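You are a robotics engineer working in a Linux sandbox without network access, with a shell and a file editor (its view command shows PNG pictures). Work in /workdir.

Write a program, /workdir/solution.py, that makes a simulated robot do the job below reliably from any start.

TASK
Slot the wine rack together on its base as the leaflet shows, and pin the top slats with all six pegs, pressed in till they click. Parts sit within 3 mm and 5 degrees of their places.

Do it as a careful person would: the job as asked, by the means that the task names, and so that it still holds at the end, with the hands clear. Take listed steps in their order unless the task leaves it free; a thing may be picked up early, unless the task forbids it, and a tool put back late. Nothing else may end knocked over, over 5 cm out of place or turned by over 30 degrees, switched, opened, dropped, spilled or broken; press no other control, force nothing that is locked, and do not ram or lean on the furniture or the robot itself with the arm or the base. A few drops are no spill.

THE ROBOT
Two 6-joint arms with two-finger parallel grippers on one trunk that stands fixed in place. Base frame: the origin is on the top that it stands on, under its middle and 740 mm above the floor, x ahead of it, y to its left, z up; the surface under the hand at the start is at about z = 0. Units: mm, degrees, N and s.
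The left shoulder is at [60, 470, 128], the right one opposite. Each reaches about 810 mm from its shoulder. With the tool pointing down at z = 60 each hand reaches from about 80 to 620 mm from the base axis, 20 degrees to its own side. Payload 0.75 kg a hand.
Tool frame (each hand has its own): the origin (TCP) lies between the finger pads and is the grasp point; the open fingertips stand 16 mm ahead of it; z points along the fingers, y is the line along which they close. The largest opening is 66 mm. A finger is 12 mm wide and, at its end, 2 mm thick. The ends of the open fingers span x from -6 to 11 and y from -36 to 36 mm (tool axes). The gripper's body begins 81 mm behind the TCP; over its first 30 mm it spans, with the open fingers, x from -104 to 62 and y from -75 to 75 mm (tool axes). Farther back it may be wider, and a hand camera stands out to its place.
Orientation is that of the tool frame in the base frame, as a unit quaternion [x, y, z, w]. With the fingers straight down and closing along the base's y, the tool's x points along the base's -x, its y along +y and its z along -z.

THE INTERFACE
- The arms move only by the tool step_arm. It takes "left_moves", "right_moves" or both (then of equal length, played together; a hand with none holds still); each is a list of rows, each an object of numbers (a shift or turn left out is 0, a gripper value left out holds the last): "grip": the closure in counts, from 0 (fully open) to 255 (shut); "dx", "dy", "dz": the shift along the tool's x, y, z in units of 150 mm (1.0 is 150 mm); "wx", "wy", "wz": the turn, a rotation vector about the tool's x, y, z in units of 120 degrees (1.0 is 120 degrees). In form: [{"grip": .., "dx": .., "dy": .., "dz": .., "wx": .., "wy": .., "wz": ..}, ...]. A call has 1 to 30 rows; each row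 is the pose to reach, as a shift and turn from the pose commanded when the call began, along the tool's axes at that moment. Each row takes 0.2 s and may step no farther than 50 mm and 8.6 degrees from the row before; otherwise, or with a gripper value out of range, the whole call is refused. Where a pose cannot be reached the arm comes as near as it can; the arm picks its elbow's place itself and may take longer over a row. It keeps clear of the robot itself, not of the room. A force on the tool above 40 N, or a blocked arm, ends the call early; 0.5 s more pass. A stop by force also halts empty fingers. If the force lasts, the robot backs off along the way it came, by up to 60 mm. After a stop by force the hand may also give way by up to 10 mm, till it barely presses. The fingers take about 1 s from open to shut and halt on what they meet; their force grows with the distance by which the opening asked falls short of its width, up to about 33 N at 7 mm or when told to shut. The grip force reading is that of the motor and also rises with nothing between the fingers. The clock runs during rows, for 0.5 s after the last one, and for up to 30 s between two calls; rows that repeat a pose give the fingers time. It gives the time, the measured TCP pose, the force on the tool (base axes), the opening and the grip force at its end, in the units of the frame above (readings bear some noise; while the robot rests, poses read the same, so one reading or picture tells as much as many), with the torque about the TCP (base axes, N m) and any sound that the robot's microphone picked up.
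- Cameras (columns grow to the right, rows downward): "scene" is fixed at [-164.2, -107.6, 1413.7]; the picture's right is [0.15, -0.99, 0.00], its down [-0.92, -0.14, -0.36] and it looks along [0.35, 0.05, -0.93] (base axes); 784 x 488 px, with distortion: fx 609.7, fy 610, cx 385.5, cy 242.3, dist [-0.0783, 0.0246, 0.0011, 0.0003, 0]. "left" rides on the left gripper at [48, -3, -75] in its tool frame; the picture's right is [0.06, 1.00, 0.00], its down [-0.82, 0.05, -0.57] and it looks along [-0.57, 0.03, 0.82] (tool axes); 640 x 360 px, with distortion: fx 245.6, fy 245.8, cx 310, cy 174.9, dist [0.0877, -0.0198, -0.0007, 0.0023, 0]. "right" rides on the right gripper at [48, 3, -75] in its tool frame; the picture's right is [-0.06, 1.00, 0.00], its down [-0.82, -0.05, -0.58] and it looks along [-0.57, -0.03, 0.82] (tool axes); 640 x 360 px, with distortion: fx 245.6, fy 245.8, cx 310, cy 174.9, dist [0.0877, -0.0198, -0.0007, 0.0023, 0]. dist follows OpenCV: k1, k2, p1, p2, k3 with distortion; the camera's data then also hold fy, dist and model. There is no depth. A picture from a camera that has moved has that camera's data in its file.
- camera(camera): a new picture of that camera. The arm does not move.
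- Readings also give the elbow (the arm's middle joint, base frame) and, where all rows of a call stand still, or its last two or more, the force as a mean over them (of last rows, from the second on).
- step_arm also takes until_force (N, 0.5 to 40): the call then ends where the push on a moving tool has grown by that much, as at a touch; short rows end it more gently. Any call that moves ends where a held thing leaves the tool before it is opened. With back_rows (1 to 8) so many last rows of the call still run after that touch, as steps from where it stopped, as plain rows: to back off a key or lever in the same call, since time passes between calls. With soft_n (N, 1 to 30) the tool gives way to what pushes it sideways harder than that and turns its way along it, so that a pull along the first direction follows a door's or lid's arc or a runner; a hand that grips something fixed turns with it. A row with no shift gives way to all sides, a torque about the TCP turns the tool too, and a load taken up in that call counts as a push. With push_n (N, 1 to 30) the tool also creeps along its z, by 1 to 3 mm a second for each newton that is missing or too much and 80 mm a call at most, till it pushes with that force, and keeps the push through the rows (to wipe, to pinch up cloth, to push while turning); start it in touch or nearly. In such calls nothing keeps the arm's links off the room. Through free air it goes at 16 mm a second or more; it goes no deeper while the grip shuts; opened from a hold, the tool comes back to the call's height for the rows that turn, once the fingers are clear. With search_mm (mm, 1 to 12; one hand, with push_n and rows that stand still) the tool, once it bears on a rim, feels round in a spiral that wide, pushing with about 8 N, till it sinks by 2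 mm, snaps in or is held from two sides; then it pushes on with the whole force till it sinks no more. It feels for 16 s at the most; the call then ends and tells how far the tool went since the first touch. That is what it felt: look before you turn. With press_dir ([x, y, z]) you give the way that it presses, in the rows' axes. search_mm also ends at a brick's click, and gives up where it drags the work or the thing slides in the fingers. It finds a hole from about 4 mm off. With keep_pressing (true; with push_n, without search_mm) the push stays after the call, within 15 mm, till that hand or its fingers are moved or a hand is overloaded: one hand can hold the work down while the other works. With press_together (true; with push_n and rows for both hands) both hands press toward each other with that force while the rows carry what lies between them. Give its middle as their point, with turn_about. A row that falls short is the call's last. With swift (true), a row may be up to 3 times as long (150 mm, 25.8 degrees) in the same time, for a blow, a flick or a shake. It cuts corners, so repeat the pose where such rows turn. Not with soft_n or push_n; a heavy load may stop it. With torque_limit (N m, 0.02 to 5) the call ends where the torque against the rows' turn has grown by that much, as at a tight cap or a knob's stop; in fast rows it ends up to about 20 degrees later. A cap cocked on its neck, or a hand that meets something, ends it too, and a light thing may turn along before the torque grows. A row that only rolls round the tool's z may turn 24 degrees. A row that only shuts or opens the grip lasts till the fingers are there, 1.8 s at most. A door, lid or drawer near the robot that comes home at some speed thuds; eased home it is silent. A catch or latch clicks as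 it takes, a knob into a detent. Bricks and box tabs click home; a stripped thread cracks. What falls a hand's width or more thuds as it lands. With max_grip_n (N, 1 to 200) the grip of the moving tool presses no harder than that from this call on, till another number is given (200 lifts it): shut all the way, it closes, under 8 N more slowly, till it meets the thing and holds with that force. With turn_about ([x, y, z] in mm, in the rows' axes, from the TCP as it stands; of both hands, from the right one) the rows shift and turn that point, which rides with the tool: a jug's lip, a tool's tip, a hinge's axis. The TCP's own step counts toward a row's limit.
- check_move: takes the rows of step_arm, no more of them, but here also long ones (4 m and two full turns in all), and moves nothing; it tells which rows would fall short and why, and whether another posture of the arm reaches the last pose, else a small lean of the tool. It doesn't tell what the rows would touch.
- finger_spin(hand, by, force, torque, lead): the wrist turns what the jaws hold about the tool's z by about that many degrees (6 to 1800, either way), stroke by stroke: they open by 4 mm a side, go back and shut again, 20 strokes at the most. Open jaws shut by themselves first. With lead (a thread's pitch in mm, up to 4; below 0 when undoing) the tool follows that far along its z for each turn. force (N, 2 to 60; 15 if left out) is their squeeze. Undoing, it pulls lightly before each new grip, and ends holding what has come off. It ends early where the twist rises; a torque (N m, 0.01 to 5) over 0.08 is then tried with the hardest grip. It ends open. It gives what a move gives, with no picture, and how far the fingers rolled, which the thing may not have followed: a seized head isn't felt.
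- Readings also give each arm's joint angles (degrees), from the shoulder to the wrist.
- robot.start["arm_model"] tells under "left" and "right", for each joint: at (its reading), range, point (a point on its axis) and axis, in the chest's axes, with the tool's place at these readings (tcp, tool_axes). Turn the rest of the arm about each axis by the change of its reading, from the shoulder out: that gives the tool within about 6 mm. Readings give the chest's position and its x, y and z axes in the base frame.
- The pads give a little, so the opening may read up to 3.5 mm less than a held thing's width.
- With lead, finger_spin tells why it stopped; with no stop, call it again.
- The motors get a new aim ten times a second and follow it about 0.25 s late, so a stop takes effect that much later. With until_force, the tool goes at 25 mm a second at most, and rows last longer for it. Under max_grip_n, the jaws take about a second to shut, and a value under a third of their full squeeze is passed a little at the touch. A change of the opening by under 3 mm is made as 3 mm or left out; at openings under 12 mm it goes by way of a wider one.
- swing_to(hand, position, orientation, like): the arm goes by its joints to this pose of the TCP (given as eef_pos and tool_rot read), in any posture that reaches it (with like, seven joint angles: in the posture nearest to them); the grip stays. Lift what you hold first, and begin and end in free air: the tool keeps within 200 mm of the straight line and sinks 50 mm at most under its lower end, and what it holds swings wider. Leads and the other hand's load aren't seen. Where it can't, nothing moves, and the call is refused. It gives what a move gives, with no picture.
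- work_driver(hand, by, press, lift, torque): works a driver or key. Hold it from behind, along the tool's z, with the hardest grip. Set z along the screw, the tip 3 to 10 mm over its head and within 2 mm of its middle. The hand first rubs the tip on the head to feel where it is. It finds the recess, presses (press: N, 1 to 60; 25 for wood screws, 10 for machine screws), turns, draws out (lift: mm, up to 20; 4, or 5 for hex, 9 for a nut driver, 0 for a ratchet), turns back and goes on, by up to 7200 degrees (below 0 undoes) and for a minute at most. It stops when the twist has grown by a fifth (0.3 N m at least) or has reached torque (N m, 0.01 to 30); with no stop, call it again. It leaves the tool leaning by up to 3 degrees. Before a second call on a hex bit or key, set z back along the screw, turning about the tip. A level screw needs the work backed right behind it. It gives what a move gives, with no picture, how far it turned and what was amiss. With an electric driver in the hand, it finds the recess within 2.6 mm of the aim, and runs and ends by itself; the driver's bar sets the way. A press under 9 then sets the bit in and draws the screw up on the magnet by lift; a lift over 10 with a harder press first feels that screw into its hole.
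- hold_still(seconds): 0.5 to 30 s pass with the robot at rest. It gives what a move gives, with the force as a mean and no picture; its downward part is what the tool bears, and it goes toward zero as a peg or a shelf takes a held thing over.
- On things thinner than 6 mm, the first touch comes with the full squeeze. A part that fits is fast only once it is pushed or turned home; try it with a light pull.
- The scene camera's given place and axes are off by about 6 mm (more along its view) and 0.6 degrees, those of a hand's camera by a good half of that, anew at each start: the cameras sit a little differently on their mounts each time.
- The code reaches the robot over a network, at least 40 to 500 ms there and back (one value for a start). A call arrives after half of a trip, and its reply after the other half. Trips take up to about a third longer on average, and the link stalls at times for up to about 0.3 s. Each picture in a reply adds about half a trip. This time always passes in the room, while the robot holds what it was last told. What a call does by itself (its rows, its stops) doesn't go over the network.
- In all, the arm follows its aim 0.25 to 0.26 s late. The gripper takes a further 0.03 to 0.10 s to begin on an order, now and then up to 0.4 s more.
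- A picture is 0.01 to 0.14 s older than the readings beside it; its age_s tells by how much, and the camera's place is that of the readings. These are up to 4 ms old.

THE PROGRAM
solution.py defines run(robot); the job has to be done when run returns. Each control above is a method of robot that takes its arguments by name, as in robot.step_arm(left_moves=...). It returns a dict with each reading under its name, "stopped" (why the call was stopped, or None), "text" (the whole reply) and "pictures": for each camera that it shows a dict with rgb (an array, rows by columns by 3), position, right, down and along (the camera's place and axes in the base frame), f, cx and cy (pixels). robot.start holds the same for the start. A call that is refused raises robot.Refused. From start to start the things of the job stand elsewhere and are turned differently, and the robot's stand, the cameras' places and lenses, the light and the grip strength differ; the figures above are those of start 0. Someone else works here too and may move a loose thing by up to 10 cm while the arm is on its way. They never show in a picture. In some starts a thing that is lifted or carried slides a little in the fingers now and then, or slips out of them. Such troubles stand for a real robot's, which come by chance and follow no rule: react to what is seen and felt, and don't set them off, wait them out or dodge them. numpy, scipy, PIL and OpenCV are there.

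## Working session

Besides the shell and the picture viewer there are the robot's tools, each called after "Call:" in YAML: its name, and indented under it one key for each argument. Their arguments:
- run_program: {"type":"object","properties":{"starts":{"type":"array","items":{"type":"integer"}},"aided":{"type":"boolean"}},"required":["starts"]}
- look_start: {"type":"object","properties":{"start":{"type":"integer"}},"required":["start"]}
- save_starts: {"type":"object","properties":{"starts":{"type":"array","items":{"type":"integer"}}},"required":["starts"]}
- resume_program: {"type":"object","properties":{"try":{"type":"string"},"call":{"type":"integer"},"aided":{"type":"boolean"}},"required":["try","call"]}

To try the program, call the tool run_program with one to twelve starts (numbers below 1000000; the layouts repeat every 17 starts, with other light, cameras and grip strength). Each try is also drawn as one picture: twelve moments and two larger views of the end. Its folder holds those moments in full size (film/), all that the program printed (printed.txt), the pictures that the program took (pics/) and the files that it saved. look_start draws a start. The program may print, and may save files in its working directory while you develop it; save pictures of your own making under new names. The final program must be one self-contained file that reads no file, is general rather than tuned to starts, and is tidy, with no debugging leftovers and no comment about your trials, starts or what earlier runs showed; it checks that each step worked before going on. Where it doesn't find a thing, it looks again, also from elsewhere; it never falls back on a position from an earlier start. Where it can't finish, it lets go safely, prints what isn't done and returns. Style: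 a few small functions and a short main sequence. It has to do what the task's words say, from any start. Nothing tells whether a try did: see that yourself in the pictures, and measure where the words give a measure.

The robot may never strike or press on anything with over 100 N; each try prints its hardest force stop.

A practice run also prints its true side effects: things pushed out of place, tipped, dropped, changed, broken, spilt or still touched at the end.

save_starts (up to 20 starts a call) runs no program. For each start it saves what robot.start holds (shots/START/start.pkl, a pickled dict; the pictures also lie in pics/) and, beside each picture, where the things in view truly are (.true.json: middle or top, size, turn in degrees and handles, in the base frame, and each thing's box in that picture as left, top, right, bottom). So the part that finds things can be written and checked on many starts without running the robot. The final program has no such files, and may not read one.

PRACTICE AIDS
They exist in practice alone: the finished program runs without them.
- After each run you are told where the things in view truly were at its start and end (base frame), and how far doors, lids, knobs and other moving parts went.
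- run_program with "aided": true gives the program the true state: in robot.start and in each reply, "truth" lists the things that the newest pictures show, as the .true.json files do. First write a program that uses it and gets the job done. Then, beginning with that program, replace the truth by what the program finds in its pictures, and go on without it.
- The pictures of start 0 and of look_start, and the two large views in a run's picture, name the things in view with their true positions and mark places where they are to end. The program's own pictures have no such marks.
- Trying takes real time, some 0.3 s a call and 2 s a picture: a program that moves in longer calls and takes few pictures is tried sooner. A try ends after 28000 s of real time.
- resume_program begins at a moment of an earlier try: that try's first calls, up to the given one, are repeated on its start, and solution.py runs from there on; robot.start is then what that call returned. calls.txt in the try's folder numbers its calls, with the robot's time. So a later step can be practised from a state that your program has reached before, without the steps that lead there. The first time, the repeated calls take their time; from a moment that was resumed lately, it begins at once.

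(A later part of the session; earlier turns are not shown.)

```bash
cd /workdir; cat src/d_vision.py
```

```text
# ---------------------------------------------------------------- seeing

def lookup(image, pixels):
    flat = pixels.reshape(-1, pixels.shape[-2], 2).astype(np.float32)
    found = cv2.remap(image, flat, None, cv2.INTER_LINEAR, borderMode=cv2.BORDER_REPLICATE)
    return found.reshape(pixels.shape[:-1] + image.shape[2:])


def ramp(value, low, high):
    return np.clip((value - low) / (high - low), 0, 1)


def hidden(eye, points, solids, margin=0.0):
    """Tells which points lie behind any of the posed solids."""
    out, along = np.zeros(len(points), bool), 0.02 + 0.96 * np.linspace(0, 1, 12) ** 1.5
    for solid, T in solids:
        into = inverse(T @ solid.T)
        p = apply(into, points)
        ray = apply(into, eye) - p + 1e-9
        a, b = (solid.low - margin - p) / ray, (solid.high + margin - p) / ray
        near, far = np.minimum(a, b), np.maximum(a, b)
        enter = np.maximum(np.maximum(near[:, 0], near[:, 1]), np.maximum(near[:, 2], 0))
        leave = np.minimum(np.minimum(far[:, 0], far[:, 1]), np.minimum(far[:, 2], 1))
        i = np.flatnonzero((leave > enter) & ~out)
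        if len(i):
            t = enter[i, None] + (leave - enter)[i, None] * along
            out[i] = solid.distance(p[i, None] + t[..., None] * ray[i, None]).min(1) < margin - 0.1
    return out


class Part:
    DOUBT = np.zeros(6)

    def __init__(self, kind):
        self.kind, self.T, self.slot, self.home = kind, None, None, False

    def solids(self):
        return [(solid, self.T) for solid in self.kind.solids]

    def middle(self):
        return apply(self.T, self.kind.middle)

    def nudge(self, step):
        self.T = self.T @ twist(step)


class Sight:
    """A picture with its camera model."""
    DOUBT = np.array([0.3, 0.3, 0.3, 0.06, 0.06, 0.06])

    def __init__(self, owner, picture, arms):
        self.owner, self.q = owner, owner.posture_at(picture)
        self.postures = [(arm, arm.q) for arm in arms]
        self.focal = np.array([picture['f'], picture['fy']], np.float32)
        self.centre = np.array([picture['cx'], picture['cy']], np.float32)
        self.distortion = [float(k) for k in picture['dist'][:4]]
        self.image = cv2.GaussianBlur(picture['rgb'].astype(np.float32), (0, 0), 0.6)
        self.size, self.wobble = np.array(self.image.shape[1::-1]), np.eye(4)
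        self.nudge(np.zeros(6))

    def nudge(self, step):
        self.wobble = self.wobble @ twist(step)
        T, self.leverage = self.owner.camera(self.q)
        self.T = T @ self.wobble

    def pixels(self, local):
        depth = np.maximum(local[..., 2], 1)
        x, y = local[..., 0] / depth, local[..., 1] / depth
        k1, k2, p1, p2 = self.distortion
        r = np.minimum(x * x + y * y, 2.6)
        a, xy = 1 + r * (k1 + k2 * r), 2 * x * y
        return np.stack([x * a + p1 * xy + p2 * (r + 2 * x * x),
                         y * a + p2 * xy + p1 * (r + 2 * y * y)], -1) * self.focal + self.centre

    def project(self, points):
        return self.pixels(apply(inverse(self.T).astype(points.dtype), points))

    def shows(self, pixels, border=3):
        u, v = pixels[..., 0], pixels[..., 1]
        return (u > border) & (v > border) & (u < self.size[0] - 1 - border) & (v < self.size[1] - 1 - border)

    def table_colours(self):
        x, y = combinations(np.arange(150, 550, 10.0), np.arange(-550, 551, 10.0))
        pixels = self.project(np.c_[x, y, 0 * x])
        colours = lookup(self.image, pixels)[self.shows(pixels)]
        return colours[(colours[:, 1] > 70) & (colours[:, 1] < 220)]

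    def classify(self, table):
        """Maps how much each pixel looks like light wood, dark wood and bare table."""
        smooth = cv2.GaussianBlur(self.image, (0, 0), 0.7)
        red, green, blue = cv2.split(cv2.log((smooth + 10) / (table + 10).astype(np.float32)))
        redness, yellowness = red - green, green - blue
        glare, gloom = ramp(smooth[..., 0], 225, 245), 1 - ramp(green, -0.7, -0.3)
        light = ramp(yellowness - 0.5 * np.maximum(redness, 0) + 0.05 * glare - 0.06 * gloom, 0.07, 0.15)
        dark = (1 - light) * ramp(redness, 0.05, 0.11) * ramp(redness - yellowness, 0.02, 0.08)
        self.classes = cv2.merge([light, dark, (1 - light - dark) * ramp(green, -0.9, -0.65)])

    def trace(self, parts, others=()):
        """For each part, the edge samples that this camera can see."""
        facing = [self.facing_edges(part) for part in parts]
        points = np.vstack([apply(p.T, E[:, :3] + 0.4 * unit(E[:, 6:9] + E[:, 9:12])) for p, E in zip(parts, facing)])
        eye = self.T[:3, 3]
        robot = [s for arm, q in self.postures for s in arm.solids(q) if s[0].distance(apply(inverse(s[1]), eye)) > 4]
        clear = ~hidden(eye, points, robot, 1.5)
        clear[clear] = ~hidden(eye, points[clear], [s for part in [*parts, *others] for s in part.solids()])
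        groups = np.split(clear, np.cumsum([len(E) for E in facing])[:-1])
        return [Trace(self, part, E[keep]) for part, E, keep in zip(parts, facing, groups) if keep.sum() > 3]

    def facing_edges(self, part):
        E, A = part.kind.edges, inverse(self.T) @ part.T
        view = unit(inverse(A)[:3, 3] - E[:, :3])
        one, other = (view * E[:, 6:9]).sum(1), (view * E[:, 9:12]).sum(1)
        outline = (one > 0) != (other > 0)
        crease = ((E[:, 6:9] * E[:, 9:12]).sum(1) < 0.8) & (np.minimum(one, other) > 0.1)
        local = apply(A, E[:, :3])
        return np.c_[E, outline][(outline | crease) & (local[:, 2] > 20) & self.shows(self.pixels(local))]


class Trace:
    """The visible edges of one part in one picture."""

    def __init__(self, sight, part, edges):
        self.sight, self.part, self.edges = sight, part, edges
        self.outline, self.matched = edges[:, 13], 0.0
        self.place()

    def place(self):
        E, pixels = self.edges, self.sight.pixels
        self.A = inverse(self.sight.T) @ self.part.T
        self.local, R = apply(self.A, E[:, :3]), self.A[:3, :3].T
        self.at = pixels(self.local)
        along = pixels(self.local + 0.5 * E[:, 3:6] @ R) - self.at
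        outward = pixels(self.local + 0.2 * (E[:, 6:9] + E[:, 9:12]) @ R) - self.at
        normal = unit(along)[:, ::-1] * [1, -1]
        self.normal = normal * np.where((outward * normal).sum(1) < 0, -1, 1)[:, None]
        self.weight = np.minimum(norm(along) * E[:, 12] / 2, 1.5)

    def evidence(self, moves, reach):
        """How well the edges would lie on the picture after each of these moves in the camera's axes."""
        pick = slice(None, None, 1 + len(self.edges) * len(moves) // 40000)
        moves = moves.astype(np.float32)
        at = self.sight.pixels(self.local[pick].astype(np.float32) @ np.swapaxes(moves[:, :3, :3], 1, 2)
                               + moves[:, None, :3, 3])
        step = (reach * self.normal[pick]).astype(np.float32)
        anything, colour = np.ones(3, 'f'), np.eye(3, dtype='f')[self.part.kind.colour]
        change = np.abs(lookup(self.sight.image, at - step) - lookup(self.sight.image, at + step)) @ anything
        inner, outer = (lookup(self.sight.classes, at + k * step) for k in (-1, 1))
        edge = outer @ anything * change / (change + 60) + outer @ (anything - colour) * self.outline[pick]
        score = inner @ colour * edge - 0.3 * inner @ (anything - colour)
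        return (score * self.sight.shows(at, 0)) @ self.weight[pick] * pick.step

    def match(self, spread):
        """Distances to the nearest fitting edges in the picture, and how clear those are."""
        reach = int(np.ceil(2.5 * spread)) + 3
        steps = np.arange(-reach, reach + 1)
        normal = self.normal[:, None]
        line, beside = self.at[:, None] + steps[:, None] * normal, 1.2 * normal[..., ::-1] * [-1, 1]
        colours = sum(lookup(self.sight.image, line + k * beside) for k in (-1, 0, 1)) / 3
        slope = norm(colours[:, 2:] - colours[:, :-2])
        contrast = (slope / ((colours[:, 2:] + colours[:, :-2]).sum(2) / 4 + 40))[:, 1:-1] ** 2
        inside = lookup(self.sight.classes, line[:, 2:-2] - 2 * normal)[..., self.part.kind.colour]
        peak = (slope[:, 1:-1] >= slope[:, :-2]) & (slope[:, 1:-1] > slope[:, 2:])
        clarity = contrast / (contrast + 0.01) * (0.15 + 0.85 * inside) * peak
        best = (clarity * np.exp(-0.5 * (steps[2:-2] / (spread + 0.5)) ** 2)).argmax(1)
        row = np.arange(len(best))
        a, m, c = slope[row, best], slope[row, best + 1], slope[row, best + 2]
        fine = np.clip(0.5 * (a - c) / np.minimum(a - 2 * m + c, -1e-6), -0.5, 0.5)
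        return steps[2:-2][best] + fine, clarity[row, best]

    def equations(self, spread):
        """Normal equations for a small twist of the part in its own axes."""
        self.place()
        error, clarity = self.match(spread)
        weight = self.weight * clarity / (1 + (error / (0.6 * spread)) ** 2)
        self.matched = self.weight @ ((np.abs(error) < 1) * ramp(clarity, 0.05, 0.3))
        moved = self.sight.pixels(self.local + 0.1 * self.A[:3, :3].T[:, None])
        slope = 10 * ((moved - self.at) * self.normal).sum(2).T
        J = np.c_[slope, np.radians(np.cross(self.edges[:, :3], slope))]
        return J.T * weight @ J, J.T @ (weight * error)


def best_step(score, covariance, reaches, samples, seed=0):
    """Searches the likely steps for the one that scores best, at ever finer scales."""
    random, best = np.random.default_rng(seed), np.zeros(len(covariance))
    centre = best
    for reach in reaches:
        steps = random.multivariate_normal(centre, covariance, samples, method='eigh', check_valid='ignore')
        steps[:2] = best, centre
        elite = steps[np.argsort(-score(steps, reach))[:samples // 16]]
        best, centre = elite[0], elite[:len(elite) // 2].mean(0)
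        covariance = 0.8 * (elite - centre).T @ (elite - centre) / len(elite) + 0.1 * covariance
    return best


class Belief:
    """A Kalman filter over the cameras' true geometry and the poses of all parts."""

    def __init__(self, things):
        ends = np.cumsum([len(thing.DOUBT) for thing in things])
        self.slots = {thing: np.arange(end - len(thing.DOUBT), end) for thing, end in zip(things, ends)}
        self.P, self.strayed = np.zeros((ends[-1], ends[-1])), np.zeros(ends[-1])
        for thing in things:
            self.forget(thing, np.diag(thing.DOUBT ** 2))

    def covariance(self, thing):
        return self.P[np.ix_(self.slots[thing], self.slots[thing])]

    def forget(self, thing, covariance):
        i = self.slots[thing]
        self.P[i], self.P[:, i], self.strayed[i] = 0, 0, 0
        self.P[np.ix_(i, i)] = covariance + 1e-5 * np.eye(len(i))

    def push(self, thing, step):
        thing.nudge(step)
        self.strayed = self.strayed.copy()
        self.strayed[self.slots[thing]] += step

    def loosen(self, parts, doubt, frame):
        """Allows for the parts having moved together by about doubt, in the axes of frame."""
        G = np.zeros((len(self.P), 6))
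        for part in parts:
            G[self.slots[part]] = carry_over(inverse(frame) @ part.T) * doubt
        self.P += G @ G.T

    def update(self, traces, spreads, keep=True):
        """Fits everything to the traced edges; with keep, the filter also grows surer."""
        sights = list(dict.fromkeys(trace.sight for trace in traces))
        known = len(self.P)
        slots = {**self.slots, **{s: known + 6 * k + np.arange(6) for k, s in enumerate(sights)}}
        prior = np.diag(np.r_[np.zeros(known), np.tile(Sight.DOUBT ** -2, len(sights))])
        prior[:known, :known] = np.linalg.inv(self.P)
        total = np.r_[self.strayed, np.ravel([untwist(s.wobble) for s in sights])]
        for spread in spreads:
            H, b = prior.copy(), -prior @ total
            for trace in traces:
                h, g = trace.equations(spread)
                back = -carry_over(trace.A)
                J = np.c_[np.eye(6), back, back @ trace.sight.leverage] / spread
                i = np.r_[slots[trace.part], slots[trace.sight], slots[trace.sight.owner]]
                H[np.ix_(i, i)] += J.T @ h @ J
                b[i] += J.T @ g / spread
            step = np.linalg.solve(H, b)
            total += step
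            for thing, i in slots.items():
                if getattr(thing, 'T', True) is not None:
                    thing.nudge(step[i])
        self.strayed = total[:known] * (not keep)
        if keep:
            P = np.linalg.inv(H)[:known, :known]
            self.P = (P + P.T) / 2


def agreement(traces, part=None):
    """The share of the traced edges, or of one part's, that was found in the pictures, and their amount."""
    traces = [trace for trace in traces if part in (None, trace.part)]
    amount = sum(trace.weight.sum() for trace in traces)
    return sum(trace.matched for trace in traces) / (amount + 1e-9), amount
```

```bash
cd /workdir; cat src/e_find.py
```

```text
# ---------------------------------------------------------------- finding parts on the table

CELL, CORNER, CELLS = 3.0, np.array([-12.0, -720.0]), (272, 496)


def unexplained(sight, known):
    """The picture's class maps without what the known parts account for."""
    classes = sight.classes.copy()
    for part in known:
        local = apply(inverse(sight.T) @ part.T, part.kind.points)
        if (local[:, 2] > 30).all():
            mask = np.zeros(classes.shape[:2], np.uint8)
            outline = cv2.convexHull(np.round(sight.pixels(local)).astype(np.int32))
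            cv2.polylines(cv2.fillConvexPoly(mask, outline, 1), [outline], True, 1, 4)
            classes[mask > 0, :BARE] = 0
    return classes


def votes(sights, maps, colour, level):
    """From -1 to 1 for each cell at this height: is it filled with this colour, as seen from all sides?"""
    x, y = np.meshgrid(*((np.arange(n // 4) * 4 + 1.5) * CELL + c for n, c in zip(CELLS, CORNER)))
    total = np.zeros(CELLS[::-1] + (3,), np.float32)
    for sight, classes in zip(sights, maps):
        pixels = sight.project(np.dstack([x, y, 0 * x + level]).astype(np.float32))
        total += cv2.remap(classes, cv2.resize(pixels, CELLS), None, cv2.INTER_LINEAR)
    return (total[..., colour] - total[..., BARE]) / (total.sum(2) + 0.7)


def stencils(kind, rest):
    """For a few heights, weights that reward the part's section and punish the space round it."""
    reach = int(norm(apply(rest, kind.edges[:, :3])[:, :2]).max() / CELL) + 6
    x, y = np.meshgrid(*[np.arange(-reach, reach + 1) * CELL] * 2)
    top = apply(rest, kind.edges[:, :3])[:, 2].max()
    levels = (0.35 * top, 0.8 * top, top + 22)
    distances = [distance_to(kind.wood, apply(inverse(rest), np.dstack([x, y, 0 * x + z]))) for z in levels]
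    near = cv2.dilate(np.uint8(np.minimum(*distances[:2]) < 0), np.ones((9, 9), np.uint8)) > 0
    out = []
    for level, distance in zip(levels, distances):
        inside, ring = distance < 0, near & (distance > 3)
        weights = inside / max(inside.sum(), 1) - 0.5 * ring / ring.sum()
        out.append((level, np.float32(weights * (0.4 if inside.any() else 0.2) * 1.4)))
    return out


def candidates(sights, known, kind, rest):
    """Likely poses of a part of this kind on the table, best first."""
    maps = [unexplained(sight, known) for sight in sights]
    layers = [(votes(sights, maps, kind.colour, level), weights) for level, weights in stencils(kind, rest)]
    headings = {PEG: range(0, 360, 15), LEAFLET: range(-130, -49, 3)}.get(kind, range(0, 180, 3))
    best, best_heading = np.full(CELLS[::-1], -9, np.float32), np.zeros(CELLS[::-1])
    for heading in headings:
        score = 0
        for layer, weights in layers:
            M = cv2.getRotationMatrix2D((len(weights) // 2,) * 2, -heading, 1)
            score += cv2.filter2D(layer, -1, cv2.warpAffine(weights, M, weights.shape), borderType=cv2.BORDER_CONSTANT)
        best_heading[score > best] = heading
        best = np.maximum(best, score)
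    j, i = np.nonzero((best == cv2.dilate(best, np.ones((7, 7), np.uint8))) & (best > 0.05))
    order = np.argsort(-best[j, i])[:40]
    i, j = i[order], j[order]
    return shift(CORNER[0] + CELL * i, CORNER[1] + CELL * j) @ turn('z', best_heading[j, i]) @ rest


def overlap(part, others):
    """How deep the part reaches into any of the others."""
    return max([-distance_to(b.kind.solids, apply(inverse(b.T) @ a.T, a.kind.inner_points)).min()
                for other in others for a, b in ((part, other), (other, part))], default=-99)


def remember(*things):
    return [(thing, dict(vars(thing))) for thing in things]


def restore(states):
    for thing, state in states:
        vars(thing).update(state)


class Scene:
    """The parts, the cameras, and what is believed about them."""

    def __init__(self, start):
        self.arms = [Arm('left', 1, start), Arm('right', -1, start)]
        self.overview = SceneCamera(start)
        self.parts = [Part(kind) for kind, count in (
            (BASE, 1), (HOLDER, 1), (DRILLED, 2), (NOTCHED, 2), (RAIL, 4), (SLAT, 3), (LEAFLET, 1), (PEG, 6))
            for _ in range(count)]
        self.base, self.table_colour, self.random = self.parts[0], {}, np.random.default_rng(0)
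        self.belief = Belief([*self.arms, self.overview, *self.parts])

    def known(self, but=()):
        return [part for part in self.parts if part.T is not None and part not in but]

    def loose(self):
        return [part for part in self.known() if part.kind in HOLDS and not part.home]

    def rack(self):
        return [self.base] + [part for part in self.known() if part.slot is not None]

    def solids(self, but=()):
        return [solid for part in self.known([*but, *(arm.load for arm in self.arms)]) for solid in part.solids()]

    def other(self, arm):
        return self.arms[arm is self.arms[0]]

    def room(self, arm, solids, other_at=None):
        """What this arm has to keep clear of; the other arm is taken to be parked unless its posture is given."""
        other = self.other(arm)
        return Room(TABLE + FIXTURES + solids + other.solids(other.parked() if other_at is None else other_at))

    def set_down(self, part, T, doubt):
        """Takes the part to be resting at about T."""
        part.T = T
        self.belief.forget(part, 0)
        self.slide([part], doubt)

    def slide(self, parts, doubt):
        """Allows for the parts having slid over the table together by about doubt."""
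        heading = 120 / norm(parts[0].kind.high - parts[0].kind.low)
        self.belief.loosen(parts, doubt * np.array([1, 1, 0.01, 0.005, 0.005, heading]), shift(*parts[0].middle()))

    def traces(self, sights, parts):
        return [trace for sight in sights for trace in sight.trace(parts, self.known(parts))]

    def realign(self, parts, sights, reaches, covariance=None, samples=200):
        """Moves doubtful parts together to where they fit these pictures best, and tells how well."""
        traces = sorted(self.traces(sights, parts), key=lambda trace: -trace.weight.sum())[:4 + 2 * len(parts)]
        frame = parts[0].T
        views = [inverse(trace.sight.T) @ frame for trace in traces]

        def score(steps, reach):
            moves = twist(steps)
            return sum(t.evidence(A @ moves @ inverse(A), reach) for t, A in zip(traces, views)) + np.zeros(len(steps))

        best = best_step(score, self.belief.covariance(parts[0]) if covariance is None else covariance, reaches, samples)
        for part in parts:
            part.T = frame @ twist(best) @ inverse(frame) @ part.T
        return score(best[None], 1.5)[0] / (agreement(traces)[1] + 20)

    def learn_colours(self, sights):
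        for owner in (*self.arms, self.overview):
            colours = np.vstack([sight.table_colours() for sight in sights if sight.owner is owner])
            redness = colours[:, 0] / colours[:, 1]
            self.table_colour[owner] = np.median(colours[redness < np.percentile(redness, 50)], 0)
        for sight in sights:
            sight.classify(self.table_colour[sight.owner])

    def calibrate(self, owner, sights, seed=0):
        """Learns a camera's true geometry from its pictures of the known parts; tells how well they fit then."""
        for share, reaches in ((1.0, (14, 12, 10, 8, 6)), (0.1, (6, 5, 4, 3, 2, 2))):
            traces = self.traces(sights, self.known())
            step = best_step(lambda steps, reach: sum(t.evidence(twist(-steps @ t.sight.leverage.T), reach)
                                                      for t in traces) + np.zeros(len(steps)),
                             share * self.belief.covariance(owner), reaches, 400, seed)
            self.belief.push(owner, step)
            for sight in sights:
                sight.nudge(np.zeros(6))
        self.belief.update(self.traces(sights, self.known()), (3, 2, 2), keep=False)
        traces = self.traces(sights, self.known())
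        self.belief.update(traces, (1.5, 1, 1), keep=False)
        return agreement(traces)[0]

    def find_base(self, sights):
        """Finds the base in the overview and calibrates both arms on it."""
        overviews, guesses = [sight for sight in sights if sight.owner is self.overview], []
        for source in (overviews, sights):
            for T in candidates(source, [], BASE, BASE.rest)[:4]:
                self.set_down(self.base, T, 15.0)
                guesses.append((self.realign([self.base], overviews[-2:], (6, 4, 2.5, 1.5)), self.base.T))
        for _, T in sorted(guesses, key=lambda guess: -guess[0])[:3]:
            self.set_down(self.base, T, 15.0)
            before = remember(self.belief, self.overview, *self.arms, *sights)
            self.belief.update(self.traces(overviews, [self.base]), (2, 1, 1))
            if all(self.calibrate_surely(arm, [s for s in sights if s.owner is arm]) for arm in self.arms):
                return
            restore(before)
        self.base.T = None

    def calibrate_surely(self, arm, sights):
        things = self.belief, self.base, self.overview, *self.arms, *sights
        before, tries = remember(*things), []
        while len(tries) < 5 and not any(fit > 0.75 for fit, _ in tries):
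            restore(before)
            tries.append((self.calibrate(arm, sights, len(tries)), remember(*things)))
        fit, state = max(tries, key=lambda attempt: attempt[0])
        restore(state)
        self.belief.update(self.traces(sights, [self.base]), (1,))
        return fit > 0.55

    def place_missing(self, sights, rejected):
        """Puts each missing part on the best free candidate."""
        for kind in dict.fromkeys(part.kind for part in self.parts if part.T is None):
            found = iter(candidates(sights, self.known(), kind, kind.rest))
            for part in [p for p in self.parts if p.kind is kind and p.T is None]:
                for T in found:
                    self.set_down(part, T, 3.0)
                    if overlap(part, self.known([part])) < (1.5 if kind is PEG else 2.5 if kind is SLAT else 3.5) and not any(
                            k is kind and norm(part.middle() - at) < 10 for k, at in rejected):
                        self.fit_candidate(part, sights)
                        break
                else:
                    part.T = None

    def fit_candidate(self, part, sights):
        about, fits = shift(*part.middle()), []
        for T in [part.T] + [about @ turn('z', 180) @ inverse(about) @ part.T] * (part.kind is PEG):
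            self.set_down(part, T, 6.0 if part.kind in (PEG, LEAFLET) else 2.5)
            fits.append((self.realign([part], sights, (4, 2.5, 1.5)), part.T))
        self.set_down(part, max(fits, key=lambda fit: fit[0])[1], 3.0)

    def sort_boards(self, boards, sights):
        """Tells the drilled boards from the notched ones by their top edges."""
        def fit(part, kind):
            guess = Part(kind)
            guess.T = part.T
            traces = [trace for sight in sights for trace in sight.trace([guess], self.known([part]))]
            for trace in traces:
                trace.equations(1)
            return agreement(traces)[0]

        kinds = sorted((part.kind for part in boards), key=lambda kind: kind is NOTCHED)
        for part, kind in zip(sorted(boards, key=lambda p: fit(p, NOTCHED) - fit(p, DRILLED)), kinds):
            part.kind = kind

    def find(self, sights):
        """Looks for all missing parts in these pictures, and keeps those that fit."""
        rejected = []
        for _ in range(4):
            missing = [part for part in self.parts if part.T is None]
            self.place_missing(sights, rejected)
            fresh = [part for part in missing if part.T is not None]
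            self.belief.update(self.traces(sights, self.known()), (2, 1.5), keep=False)
            self.sort_boards([part for part in fresh if part.kind in (NOTCHED, DRILLED)], sights)
            for part in fresh:
                if part.kind is not PEG:
                    self.realign([part], sights, (2.5, 1.5), np.diag([64.0, 0, 0, 0, 0, 0]), 50)
            traces = self.traces(sights, self.known())
            self.belief.update(traces, (1.5, 1, 1), keep=False)
            for part in fresh:
                share, amount = agreement(traces, part)
                if share < 0.45 or amount < 15:
                    rejected.append((part.kind, part.middle()))
                    part.T = None
            if len(self.known()) == len(self.parts) or not fresh:
                break
        self.belief.update([trace for trace in traces if trace.part.T is not None], (1,))

    def follow(self, sights, doubtful=()):
        """Follows all parts in new pictures; those that are no longer where they were count as missing."""
        for part in self.known(self.rack() + [arm.load for arm in self.arms]):
            self.slide([part], 0.15)
        self.slide(self.rack(), 0.3)
        for arm in self.arms:
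            self.belief.P[arm_joints := self.belief.slots[arm][:6], arm_joints] += 0.01 ** 2
        for part in doubtful:
            self.realign([part], sights, (6, 4, 2.5, 1.5))
        traces = self.traces(sights, self.known())
        self.belief.update(traces, (2.5, 1.5, 1, 1))
        for part in self.astray(traces):
            self.chase(part, sights)
        return traces

    def astray(self, traces):
        fits = [(part, *agreement(traces, part)) for part in self.known()]
        return [part for part, share, amount in fits if share < 0.35 and amount > (12 if part.kind is PEG else 60)]

    def chase(self, part, sights):
        """Seeks a part near to where it was."""
        group = self.rack() if part is self.base else [part]
        if any(arm.load is part for arm in self.arms) or part.slot is not None:
            self.belief.loosen(group, np.array([4, 2, 4, 2, 6, 2]) * [1, 1, 1, *[1 + 2 * (part.kind is PEG)] * 3],
                               part.T @ shift(*part.kind.middle))
        else:
            self.slide(group, 7.0)
        self.realign(group, sights, (10, 7, 5, 3, 2, 1.5), samples=300)
        traces = self.traces(sights, group)
        self.belief.update(traces, (2.5, 1.5, 1, 1))
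        if part in self.astray(traces):
            part.T, part.slot, part.home = None, None, False
```

```bash
cd /workdir; cat src/f_plan.py src/g_rack.py
```

```text
# ---------------------------------------------------------------- keeping clear

def cloud(hull, spacing):
    """Points spread over the skin of a convex solid."""
    corners = hull.corners
    points = (corners + np.linspace(0, 1, 41)[:, None, None, None] * (corners[:, None] - corners)).reshape(-1, 3)
    points = points[hull.distance(points) > -1]
    return np.vstack([corners, points[np.unique(np.round(points / spacing), axis=0, return_index=True)[1]]])


FINGER_CLOUDS = [cloud(hull, 11) for hull in FINGERS]
LINK_CLOUDS = [(frame, cloud(hull, 18 if frame == 5 else 32), 3 if frame == 5 else 10)
               for frame, hull in LINKS if frame > 1]
TABLE = [(box_hull((-60, -900, -300), (900, 900, -3)), np.eye(4))]
FIXTURES = [(box_hull(low, high), np.eye(4)) for low, high in (
    ((815, -900, 0), (900, 900, 900)), ((-300, 780, 0), (900, 900, 900)), ((-300, -900, 0), (900, -780, 900)),
    ((-300, -50, 0), (48, 50, 900)), ((-300, -200, 250), (0, 200, 900)))] + [
    (round_hull([(radius, 0), (radius, height)]), shift(60, y))
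    for y in (470, -470) for radius, height in ((108, 12), (68, 78), (52, 160))]


def bodies(arm, q, opening):
    """The moving pieces of an arm in these postures, each as points, poses and extra room wanted."""
    F = arm.frames(q)
    out = [(points, F[5] @ shift(0, side * opening / 2), 0) for points, side in zip(FINGER_CLOUDS, (1, -1))]
    out += [(points, F[frame], extra) for frame, points, extra in LINK_CLOUDS]
    return out + ([(arm.load.kind.points, F[5] @ arm.grip, 0)] if arm.load else [])


class Room:
    """Posed solids to keep clear of."""

    def __init__(self, solids):
        self.solids = [solid for solid, _ in solids]
        self.into = inverse(np.array([T @ solid.T for solid, T in solids]))
        self.low, self.high = (np.array([[getattr(s, end)] for s in self.solids]) for end in ('low', 'high'))

    def gaps(self, pieces, enough=25.0):
        """How near the pieces come to anything, for each of their poses."""
        gap = np.full(len(pieces[0][1]), enough)
        for points, poses, extra in pieces:
            middle = (points.min(0) + points.max(0)) / 2
            local = (poses @ np.r_[middle, 1] @ np.swapaxes(self.into, 1, 2))[..., :3]
            rough = norm(local - np.clip(local, self.low, self.high)) - norm(points - middle).max() - extra
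            for k in np.flatnonzero((rough < gap).any(1)):
                near = np.flatnonzero((rough[k] < gap) & (gap > 0))
                A = self.into[k] @ poses[near]
                exact = self.solids[k].distance(points @ np.swapaxes(A[:, :3, :3], 1, 2) + A[:, None, :3, 3])
                gap[near] = np.minimum(gap[near], exact.min(1) - extra)
        return gap


LEVERS = np.array([10, 10, 8, 4, 5, 2.5])


def between(a, b, step=10.0):
    return np.linspace(a, b, 2 + int(norm((b - a) * LEVERS) / step))


def stopovers(arm, ends, spread, random, count=150):
    """Random postures above both ends of a way and in between."""
    far = random.uniform(0, 1, (count, 1, 1))
    moves = far * (random.normal(0, 45 * spread, (count, 2, 3)) + [0, 0, 220])
    backed = arm.frames(ends)[5] @ shift(0, 0, -100 * far[..., 0] * random.uniform(0, 1, (count, 2)))
    above = arm.solve(shift(*np.moveaxis(moves, -1, 0)) @ backed)
    first, last = np.where(np.isnan(above), ends, above).swapaxes(0, 1)
    q = (first + random.uniform(-0.1, 1.1, (3, count, 1)) * (last - first)).reshape(-1, 6)
    q = np.vstack([*above, q + spread * random.normal([0, -12, -8, 0, 0, 0], [6, 14, 14, 8, 12, 15], q.shape)])
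    return q[np.all((q > LOWEST) & (q < HIGHEST), 1)]


def shortest_way(nodes, passable):
    """Indices that lead from node 0 to node 1, trying each link only when it is wanted."""
    lengths, checked = norm((nodes[:, None] - nodes) * LEVERS) + 1, set()
    lengths[lengths > np.sort(lengths, 1)[:, :20].max(1, keepdims=True)] = np.inf
    for _ in range(150):
        before, way = dijkstra(lengths, directed=False, indices=1, return_predecessors=True)[1], [0]
        while before[way[-1]] >= 0:
            way.append(before[way[-1]])
        blocked = [link for link in zip(way, way[1:]) if link not in checked and not passable(*nodes[list(link)])]
        checked.update(zip(way, way[1:]))
        if not blocked:
            return way[:len(way) * (len(way) > 1)]
        for a, b in blocked:
            lengths[a, b] = lengths[b, a] = np.inf


def route(arm, goal, room):
    """Postures that lead the arm to the goal clear of the room."""
    random, ends = np.random.default_rng(0), np.array([arm.q, goal])
    if np.isnan(goal).any():
        raise NoWay('out of reach of the %s arm' % arm.name)
    end_gaps = room.gaps(bodies(arm, ends, arm.width))

    def clear(q):
        wanted = 0.7 * end_gaps - 1 + 0.06 * norm((q[:, None] - ends) * LEVERS)
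        return room.gaps(bodies(arm, q, arm.width), 21.0) >= np.minimum(wanted.min(1), 20)

    def passable(a, b):
        return clear(between(a, b)).all()

    if passable(*ends):
        return ends
    for spread in (0.7, 1.0, 1.5, 2.0):
        q = stopovers(arm, ends, spread, random)
        nodes = np.vstack([ends, q[clear(q)]])
        way = shortest_way(nodes, passable)
        if way:
            short = [0]
            while short[-1] < len(way) - 1:
                short.append(next(k for k in range(len(way) - 1, short[-1], -1)
                                  if k == short[-1] + 1 or passable(nodes[way[short[-1]]], nodes[way[k]])))
            return nodes[way][short]
    raise NoWay('no way for the %s arm' % arm.name)


# ---------------------------------------------------------------- choosing grasps

def backed_off(tool):
    """Where the empty hand comes from and goes back to."""
    return shift(0, 0, 12) @ tool @ shift(0, 0, -38)


def lifted(tool):
    return shift(0, 0, 30) @ tool


class Holds:
    """Ways to hold one kind of part: tool poses in the part's frame, with their openings and costs."""

    def __init__(self, kind, thickness, tools, openings, costs, rough=False):
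        hand = [(points, tools, extra) for frame, points, extra in LINK_CLOUDS if frame == 5]
        free = Room([(solid, np.eye(4)) for solid in kind.solids]).gaps(hand) > 3
        self.thickness, self.tools = thickness, tools[free]
        self.openings, self.costs, self.rough = (a[free] for a in np.broadcast_arrays(openings, costs, rough))


def upright_holds(kind, offsets):
    """Rails and boards are held by their faces; where it is tight, nearer to the top and opened less."""
    x, lean, spin, tight = combinations(offsets, np.arange(-60, 61, 10.0), (0, 180), (0, 1))
    tools = pointing(x, 0, kind.high[2] - 17 + 5 * tight, 0, lean, spin) @ shift(0, 0, -5 * tight)
    return Holds(kind, 15, tools, 28 - 5 * tight, (lean / 40) ** 2 + (x / 40) ** 2 + 2 * tight)


def slat_holds():
    x, lean, spin = combinations((-60, -30, 0, 30, 60), np.arange(-60, 61, 10.0), (0, 180))
    tips = pointing(x, 0, 2 + 5.5 * np.abs(np.sin(np.radians(lean))), 0, lean, spin)
    return Holds(SLAT, 40, tips @ shift(0, 0, -16), 49, (lean / 40) ** 2 + (x / 40) ** 2)


def peg_holds():
    """Pegs are held by the head. Held askew, by the shaft or end to end, one can only be brought nearer."""
    ways = [(33, skew, 28, abs(skew) / 10) for skew in range(-20, 21, 10)]
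    ways += [(15, skew, 22 + abs(skew) / 4, 2 + (skew / 30) ** 2) for skew in range(-60, 61, 10)]
    ways += [(19.5, skew, 50, 3 + abs(abs(skew) - 90) / 5) for skew in (-80, -70, 70, 80, 90)]
    way, back, lean, spin = combinations(range(len(ways)), (0, 180), np.arange(0, 56, 5.0), (0, 180))
    along, skew, opening, cost = np.array(ways)[way].T
    x, _, z = apply(PEG.rest, along[:, None] * [0, 0, 1]).T
    beyond = (z - 1.8 - 5.5 * np.sin(np.radians(lean))) / np.cos(np.radians(lean))
    tools = pointing(x, 0, z, 180 + skew + back, lean, spin) @ shift(0, 0, beyond - 16)
    rough = (cost > 0) | (back > 0)
    return Holds(PEG, 16, inverse(PEG.rest) @ tools, opening, ((lean - 30 * ~rough) / 40) ** 2 + cost, rough)


HOLDS = {RAIL: upright_holds(RAIL, (-84, 0, 84)), SLAT: slat_holds(), PEG: peg_holds(),
         **{kind: upright_holds(kind, (-30, 0, 30)) for kind in (NOTCHED, DRILLED)}}


def rate(arm, tools, openings, room=None):
    """How awkward it is to come to each of these tool poses; infinite where it cannot be done."""
    shape, tools = tools.shape[:-2], tools.reshape(-1, 4, 4)
    q = arm.solve(np.array([tools, lifted(tools), backed_off(tools)]))
    cost = (6 / (np.minimum(q - LOWEST, HIGHEST - q).min(0) + 3)).sum(1) + np.ptp(q, axis=0).max(1) / 30
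    able = np.ptp(q, axis=0).max(1) < 35
    if room and able.any():
        opening = np.tile(np.broadcast_to(openings, shape).ravel()[able], 3)
        gap = room.gaps(bodies(arm, q[:, able].reshape(-1, 6), opening), 8.0).reshape(3, -1).min(0)
        cost[able] += np.where(gap > 2.5, 2 / np.maximum(gap - 2, 0.5), np.inf)
    return np.where(able, cost, np.inf).reshape(shape)


def rate_holds(arm, kind, poses, room, chosen):
    """For each pose of a part and each hold, what it costs; holds not chosen are left infinite."""
    holds = HOLDS[kind]
    costs = np.full((len(poses), len(holds.costs)), np.inf)
    costs[:, chosen] = rate(arm, poses[:, None] @ holds.tools[chosen], holds.openings[chosen], room)
    return costs + holds.costs / 2


# ---------------------------------------------------------------- the rack

def board_slots(z):
    return shift(np.array([-HALF_SPAN, HALF_SPAN]), 0, z) @ turn('z', 90)


RAIL_ROWS, SLAT_ROWS = np.array([-RAIL_GAP, RAIL_GAP]), np.array([-SLAT_PITCH, 0, SLAT_PITCH])
STAGES = [(kind, list(slots)) for kind, slots in (
    (RAIL, shift(0, RAIL_ROWS, 20)), (NOTCHED, board_slots(60)), (RAIL, shift(0, RAIL_ROWS, 120)),
    (DRILLED, board_slots(160)), (SLAT, shift(0, SLAT_ROWS, 233)),
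    (PEG, shift(*combinations((-HALF_SPAN, HALF_SPAN), SLAT_ROWS), 217)))]
PEG_PROUD = 6.0


def joints(xs, ys, z):
    return np.stack(combinations(xs, ys, [z]), 1)


# Where each kind of part bears on what lies under it, and where it bears the next ones.
ENDS = (-HALF_SPAN, HALF_SPAN)
FEET = {RAIL: joints(ENDS, 0, 8), NOTCHED: joints(RAIL_ROWS, 0, 8), DRILLED: joints(RAIL_ROWS, 0, 8),
        SLAT: joints(ENDS, 0, 0), PEG: joints(0, 0, 28)}
SEATS = {BASE: joints(ENDS, RAIL_ROWS, 28), RAIL: joints(ENDS, 0, 48), NOTCHED: joints(RAIL_ROWS, 0, 68),
         DRILLED: joints(SLAT_ROWS, 0, 73), SLAT: joints(ENDS, 0, 12)}


def fitted_slot(scene, kind, slot):
    """The pose of a slot, going by where the parts under it truly are."""
    T = scene.base.T @ slot
    seats = np.vstack([apply(part.T, SEATS[part.kind]) for part in scene.rack() if part.kind in SEATS])
    seats = apply(inverse(T), seats)
    off = np.array([min(seats - foot, key=norm) for foot in FEET[kind]])
    off *= norm(off)[:, None] < 5
    skew = (off[-1, 1] - off[0, 1]) / (np.ptp(FEET[kind][:, 0]) + 1e-9)
    return T @ shift(*off.mean(0)) @ turn('z', np.degrees(skew))


def misfit(scene, part, slot):
    """How far the part's feet are from their seats, along the slot's axes."""
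    feet = apply(inverse(fitted_slot(scene, part.kind, slot)) @ part.T, FEET[part.kind])
    return np.abs(feet[np.argsort(feet[:, 0])] - FEET[part.kind]).max(0)


def turned_about(kind, T):
    """The poses in which a part of this kind is let go in the slot T."""
    if kind is PEG:
        return T @ shift(0, 0, PEG_PROUD) @ turn('z', np.arange(0, 360, 15.0))
    return T @ turn('z', np.array([0, 180.0]))


class Carry:
    """A plan to take a part with one hold and to let it go at a pose."""

    def __init__(self, cost, arm, part, hold, goal, slot=None):
        self.cost, self.arm, self.part, self.goal, self.slot = cost, arm, part, goal, slot
        self.tool, self.opening = HOLDS[part.kind].tools[hold], HOLDS[part.kind].openings[hold]


def cheapest(plans):
    return min((plan for plan in plans if plan and plan.cost < np.inf), key=lambda plan: plan.cost, default=None)


def rate_picks(scene, part, solids, rough=False):
    chosen = ~HOLDS[part.kind].rough | rough
    return {arm: rate_holds(arm, part.kind, part.T[None], scene.room(arm, solids), chosen)[0] for arm in scene.arms}


def rate_slot(scene, kind, slot, solids):
    """For each arm and hold, the cost of the best way to put a part into this slot, and its pose then."""
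    poses, out = turned_about(kind, scene.base.T @ slot), {}
    for arm in scene.arms:
        costs = rate_holds(arm, kind, poses, scene.room(arm, solids), ~HOLDS[kind].rough)
        out[arm] = costs.min(0), poses[costs.argmin(0)]
    return out


def plan_carry(scene, parts, slots):
    """The easiest way to get one of the parts into one of the slots, or else to where that is easier."""
    kind, solids, plans = parts[0].kind, scene.solids(), []
    places = [rate_slot(scene, kind, slot, solids) for slot in slots]
    for part in parts:
        for arm, pick in rate_picks(scene, part, solids).items():
            for slot, (place, poses) in zip(slots, (rated[arm] for rated in places)):
                hold = np.argmin(pick + place)
                plans.append(Carry(pick[hold] + place[hold], arm, part, hold, poses[hold], slot))
    best = cheapest(plans)
    if best and best.cost < 9:
        return best
    return cheapest([best] + [plan_relay(scene, part, places, scene.solids([part])) for part in parts])


def plan_relay(scene, part, places, later):
    """A move to a spot on the table from which, amid the later solids, the part can go to one of the places."""
    kind, others = part.kind, scene.solids([part])
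    picks = rate_picks(scene, part, scene.solids(), rough=True)
    onward = {arm: np.min([rated[arm][0] for rated in places], 0) for arm in scene.arms}
    if min(cost.min() for cost in picks.values()) == np.inf:
        return None
    x, y, heading = scene.random.uniform((110, -420, 0), (560, 420, 360), (6000, 3)).T
    spots = shift(x, y) @ turn('z', heading) @ kind.rest
    gaps = Room(FIXTURES + others + later).gaps([(kind.points[::3], spots, 0)], 40.0)
    spots, crowding = spots[gaps > 12], 20 / gaps[gaps > 12]

    def leg(costs, poses, solids):
        best = {arm: (cost <= np.sort(cost)[5]) & (cost < np.inf) for arm, cost in costs.items()}
        return np.array([cost + rate_holds(arm, kind, poses, solids and scene.room(arm, solids), best[arm])
                         for arm, cost in costs.items()])

    hope = leg(picks, spots, None).min((0, 2)) + leg(onward, spots, None).min((0, 2)) + crowding
    for batch in np.array_split(np.argsort(hope)[:720], 6):
        total = leg(picks, spots[batch], others) + (leg(onward, spots[batch], later).min((0, 2)) + crowding[batch])[:, None]
        if total.size and total.min() < np.inf:
            arm, spot, hold = np.unravel_index(np.argmin(total), total.shape)
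            return Carry(0.7 * total.min() + 4, scene.arms[arm], part, hold, spots[batch[spot]])


def plan_clearing(scene, part):
    """A move for a part that would be hard to get at once the rack has grown; None if there is no need."""
    order = [kind for kind, _ in STAGES]
    staying = [s for p in scene.known() if p.kind not in order[:order.index(part.kind) + 1] for s in p.solids()]
    slots = [T for kind, slots in STAGES if kind is part.kind for T in slots]
    height = slots[-1][2, 3] + part.kind.high[2]
    later = staying + [(box_hull((-135, -95, 0), (135, 95, height)), scene.base.T)]
    now, then = (min(cost.min() for cost in rate_picks(scene, part, solids, True).values()) for solids in (staying, later))
    if then > now + 1:
        return plan_relay(scene, part, [rate_slot(scene, part.kind, T, staying) for T in slots], later)
```

Call:
run_program:
  starts: [1,2]
  aided: true

```text
start 1: the program ran to its end; ended at 254 s after 123 calls; force stops 0; side effects: none; picture: runs/008_start1/film.png
truly, at the start (base frame, mm): wine rack base middle [370.0, 142.0, 18.0], turned -88.0 degrees; scalloped rail middle [236.0, 435.0, 28.0], turned -90.0 degrees; scalloped rail middle [275.0, 420.0, 28.0], turned -90.0 degrees; notched side board middle [149.0, -32.0, 38.0], turned -84.0 degrees; notched side board middle [237.0, -75.0, 38.0], turned -79.0 degrees; scalloped rail middle [432.0, 405.0, 28.0], turned 101.0 degrees; scalloped rail middle [346.0, 416.0, 28.0], turned -76.0 degrees; drilled side board middle [331.0, -76.0, 38.0], turned -98.0 degrees; drilled side board middle [398.0, -96.0, 38.0], turned -104.0 degrees; top slat middle [177.0, 273.0, 6.0], turned -84.0 degrees; top slat middle [512.0, 491.0, 6.0],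 turned 87.0 degrees; top slat middle [336.0, -287.0, 6.0], turned 167.0 degrees; oak peg middle [245.0, 222.0, 6.0], turned -153.0 degrees; oak peg middle [628.0, 50.0, 6.0], turned -124.0 degrees; oak peg middle [507.0, 27.0, 6.0], turned 80.0 degrees; oak peg middle [610.0, 6.0, 6.0], turned -56.0 degrees
truly, at the end (base frame, mm): wine rack base middle [370.0, 142.0, 18.0], turned -88.0 degrees; scalloped rail middle [236.0, 435.0, 28.0], turned -90.0 degrees; scalloped rail middle [275.0, 420.0, 28.0], turned -90.0 degrees; notched side board middle [149.0, -32.0, 38.0], turned -84.0 degrees; notched side board middle [237.0, -75.0, 38.0], turned -79.0 degrees; scalloped rail middle [432.0, 405.0, 28.0], turned 101.0 degrees; scalloped rail middle [346.0, 416.0, 28.0], turned -76.0 degrees; drilled side board middle [331.0, -76.0, 38.0], turned -98.0 degrees; drilled side board middle [398.0, -96.0, 38.0], turned -104.0 degrees; top slat middle [177.0, 273.0, 6.0], turned -84.0 degrees; top slat middle [512.0, 491.0, 6.0], turned 87.0 degrees; top slat middle [336.0, -287.0, 6.0], turned 167.0 degrees; oak peg middle [228.0, 101.0, 6.0], turned -53.0 degrees; oak peg middle [628.0, 50.0, 6.0], turned -124.0 degrees; oak peg middle [514.0, 283.0, 6.0], turned -144.0 degrees; oak peg middle [118.0, 113.0, 6.0], turned 143.0 degrees
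calls 123 clock 253.0 cpu 28
home

start 2: the program ran to its end; ended at 266 s after 140 calls; force stops 0; side effects: none; picture: runs/008_start2/film.png
truly, at the start (base frame, mm): wine rack base middle [360.0, 68.0, 18.0], turned -98.0 degrees; scalloped rail middle [104.0, 320.0, 28.0], turned -168.0 degrees; scalloped rail middle [270.0, 395.0, 28.0], turned -94.0 degrees; notched side board middle [193.0, -167.0, 38.0], turned -99.0 degrees; notched side board middle [281.0, -167.0, 38.0], turned -95.0 degrees; scalloped rail middle [337.0, 386.0, 28.0], turned -94.0 degrees; scalloped rail middle [418.0, 417.0, 28.0], turned 104.0 degrees; drilled side board middle [347.0, -156.0, 38.0], turned -97.0 degrees; drilled side board middle [400.0, -160.0, 38.0], turned -90.0 degrees; top slat middle [121.0, 142.0, 6.0], turned -111.0 degrees; top slat middle [502.0, 390.0, 6.0], turned -93.0 degrees; top slat middle [337.0, -394.0, 6.0], turned 133.0 degrees; oak peg middle [480.0, -307.0, 6.0], turned 78.0 degrees; oak peg middle [557.0, -211.0, 6.0], turned 95.0 degrees; oak peg middle [491.0, -32.0, 6.0], turned 160.0 degrees; oak peg middle [513.0, 122.0, 6.0], turned 25.0 degrees
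truly, at the end (base frame, mm): wine rack base middle [360.0, 68.0, 18.0], turned -98.0 degrees; scalloped rail middle [104.0, 320.0, 28.0], turned -168.0 degrees; scalloped rail middle [270.0, 395.0, 28.0], turned -94.0 degrees; notched side board middle [193.0, -167.0, 38.0], turned -99.0 degrees; notched side board middle [281.0, -167.0, 38.0], turned -95.0 degrees; scalloped rail middle [418.0, 60.0, 48.0], turned 82.0 degrees; scalloped rail middle [303.0, 76.0, 48.0], turned 82.0 degrees; drilled side board middle [347.0, -156.0, 38.0], turned -97.0 degrees; drilled side board middle [400.0, -160.0, 38.0], turned -90.0 degrees; top slat middle [121.0, 142.0, 6.0], turned -111.0 degrees; top slat middle [502.0, 390.0, 6.0], turned -93.0 degrees; top slat middle [337.0, -394.0, 6.0], turned 133.0 degrees; oak peg middle [480.0, -307.0, 6.0], turned 78.0 degrees; oak peg middle [557.0, -211.0, 6.0], turned 95.0 degrees; oak peg middle [491.0, -32.0, 6.0], turned 160.0 degrees; oak peg middle [387.0, 270.0, 6.0], turned -32.0 degrees
calls 140 clock 264.6 cpu 29
home r7 r9
```

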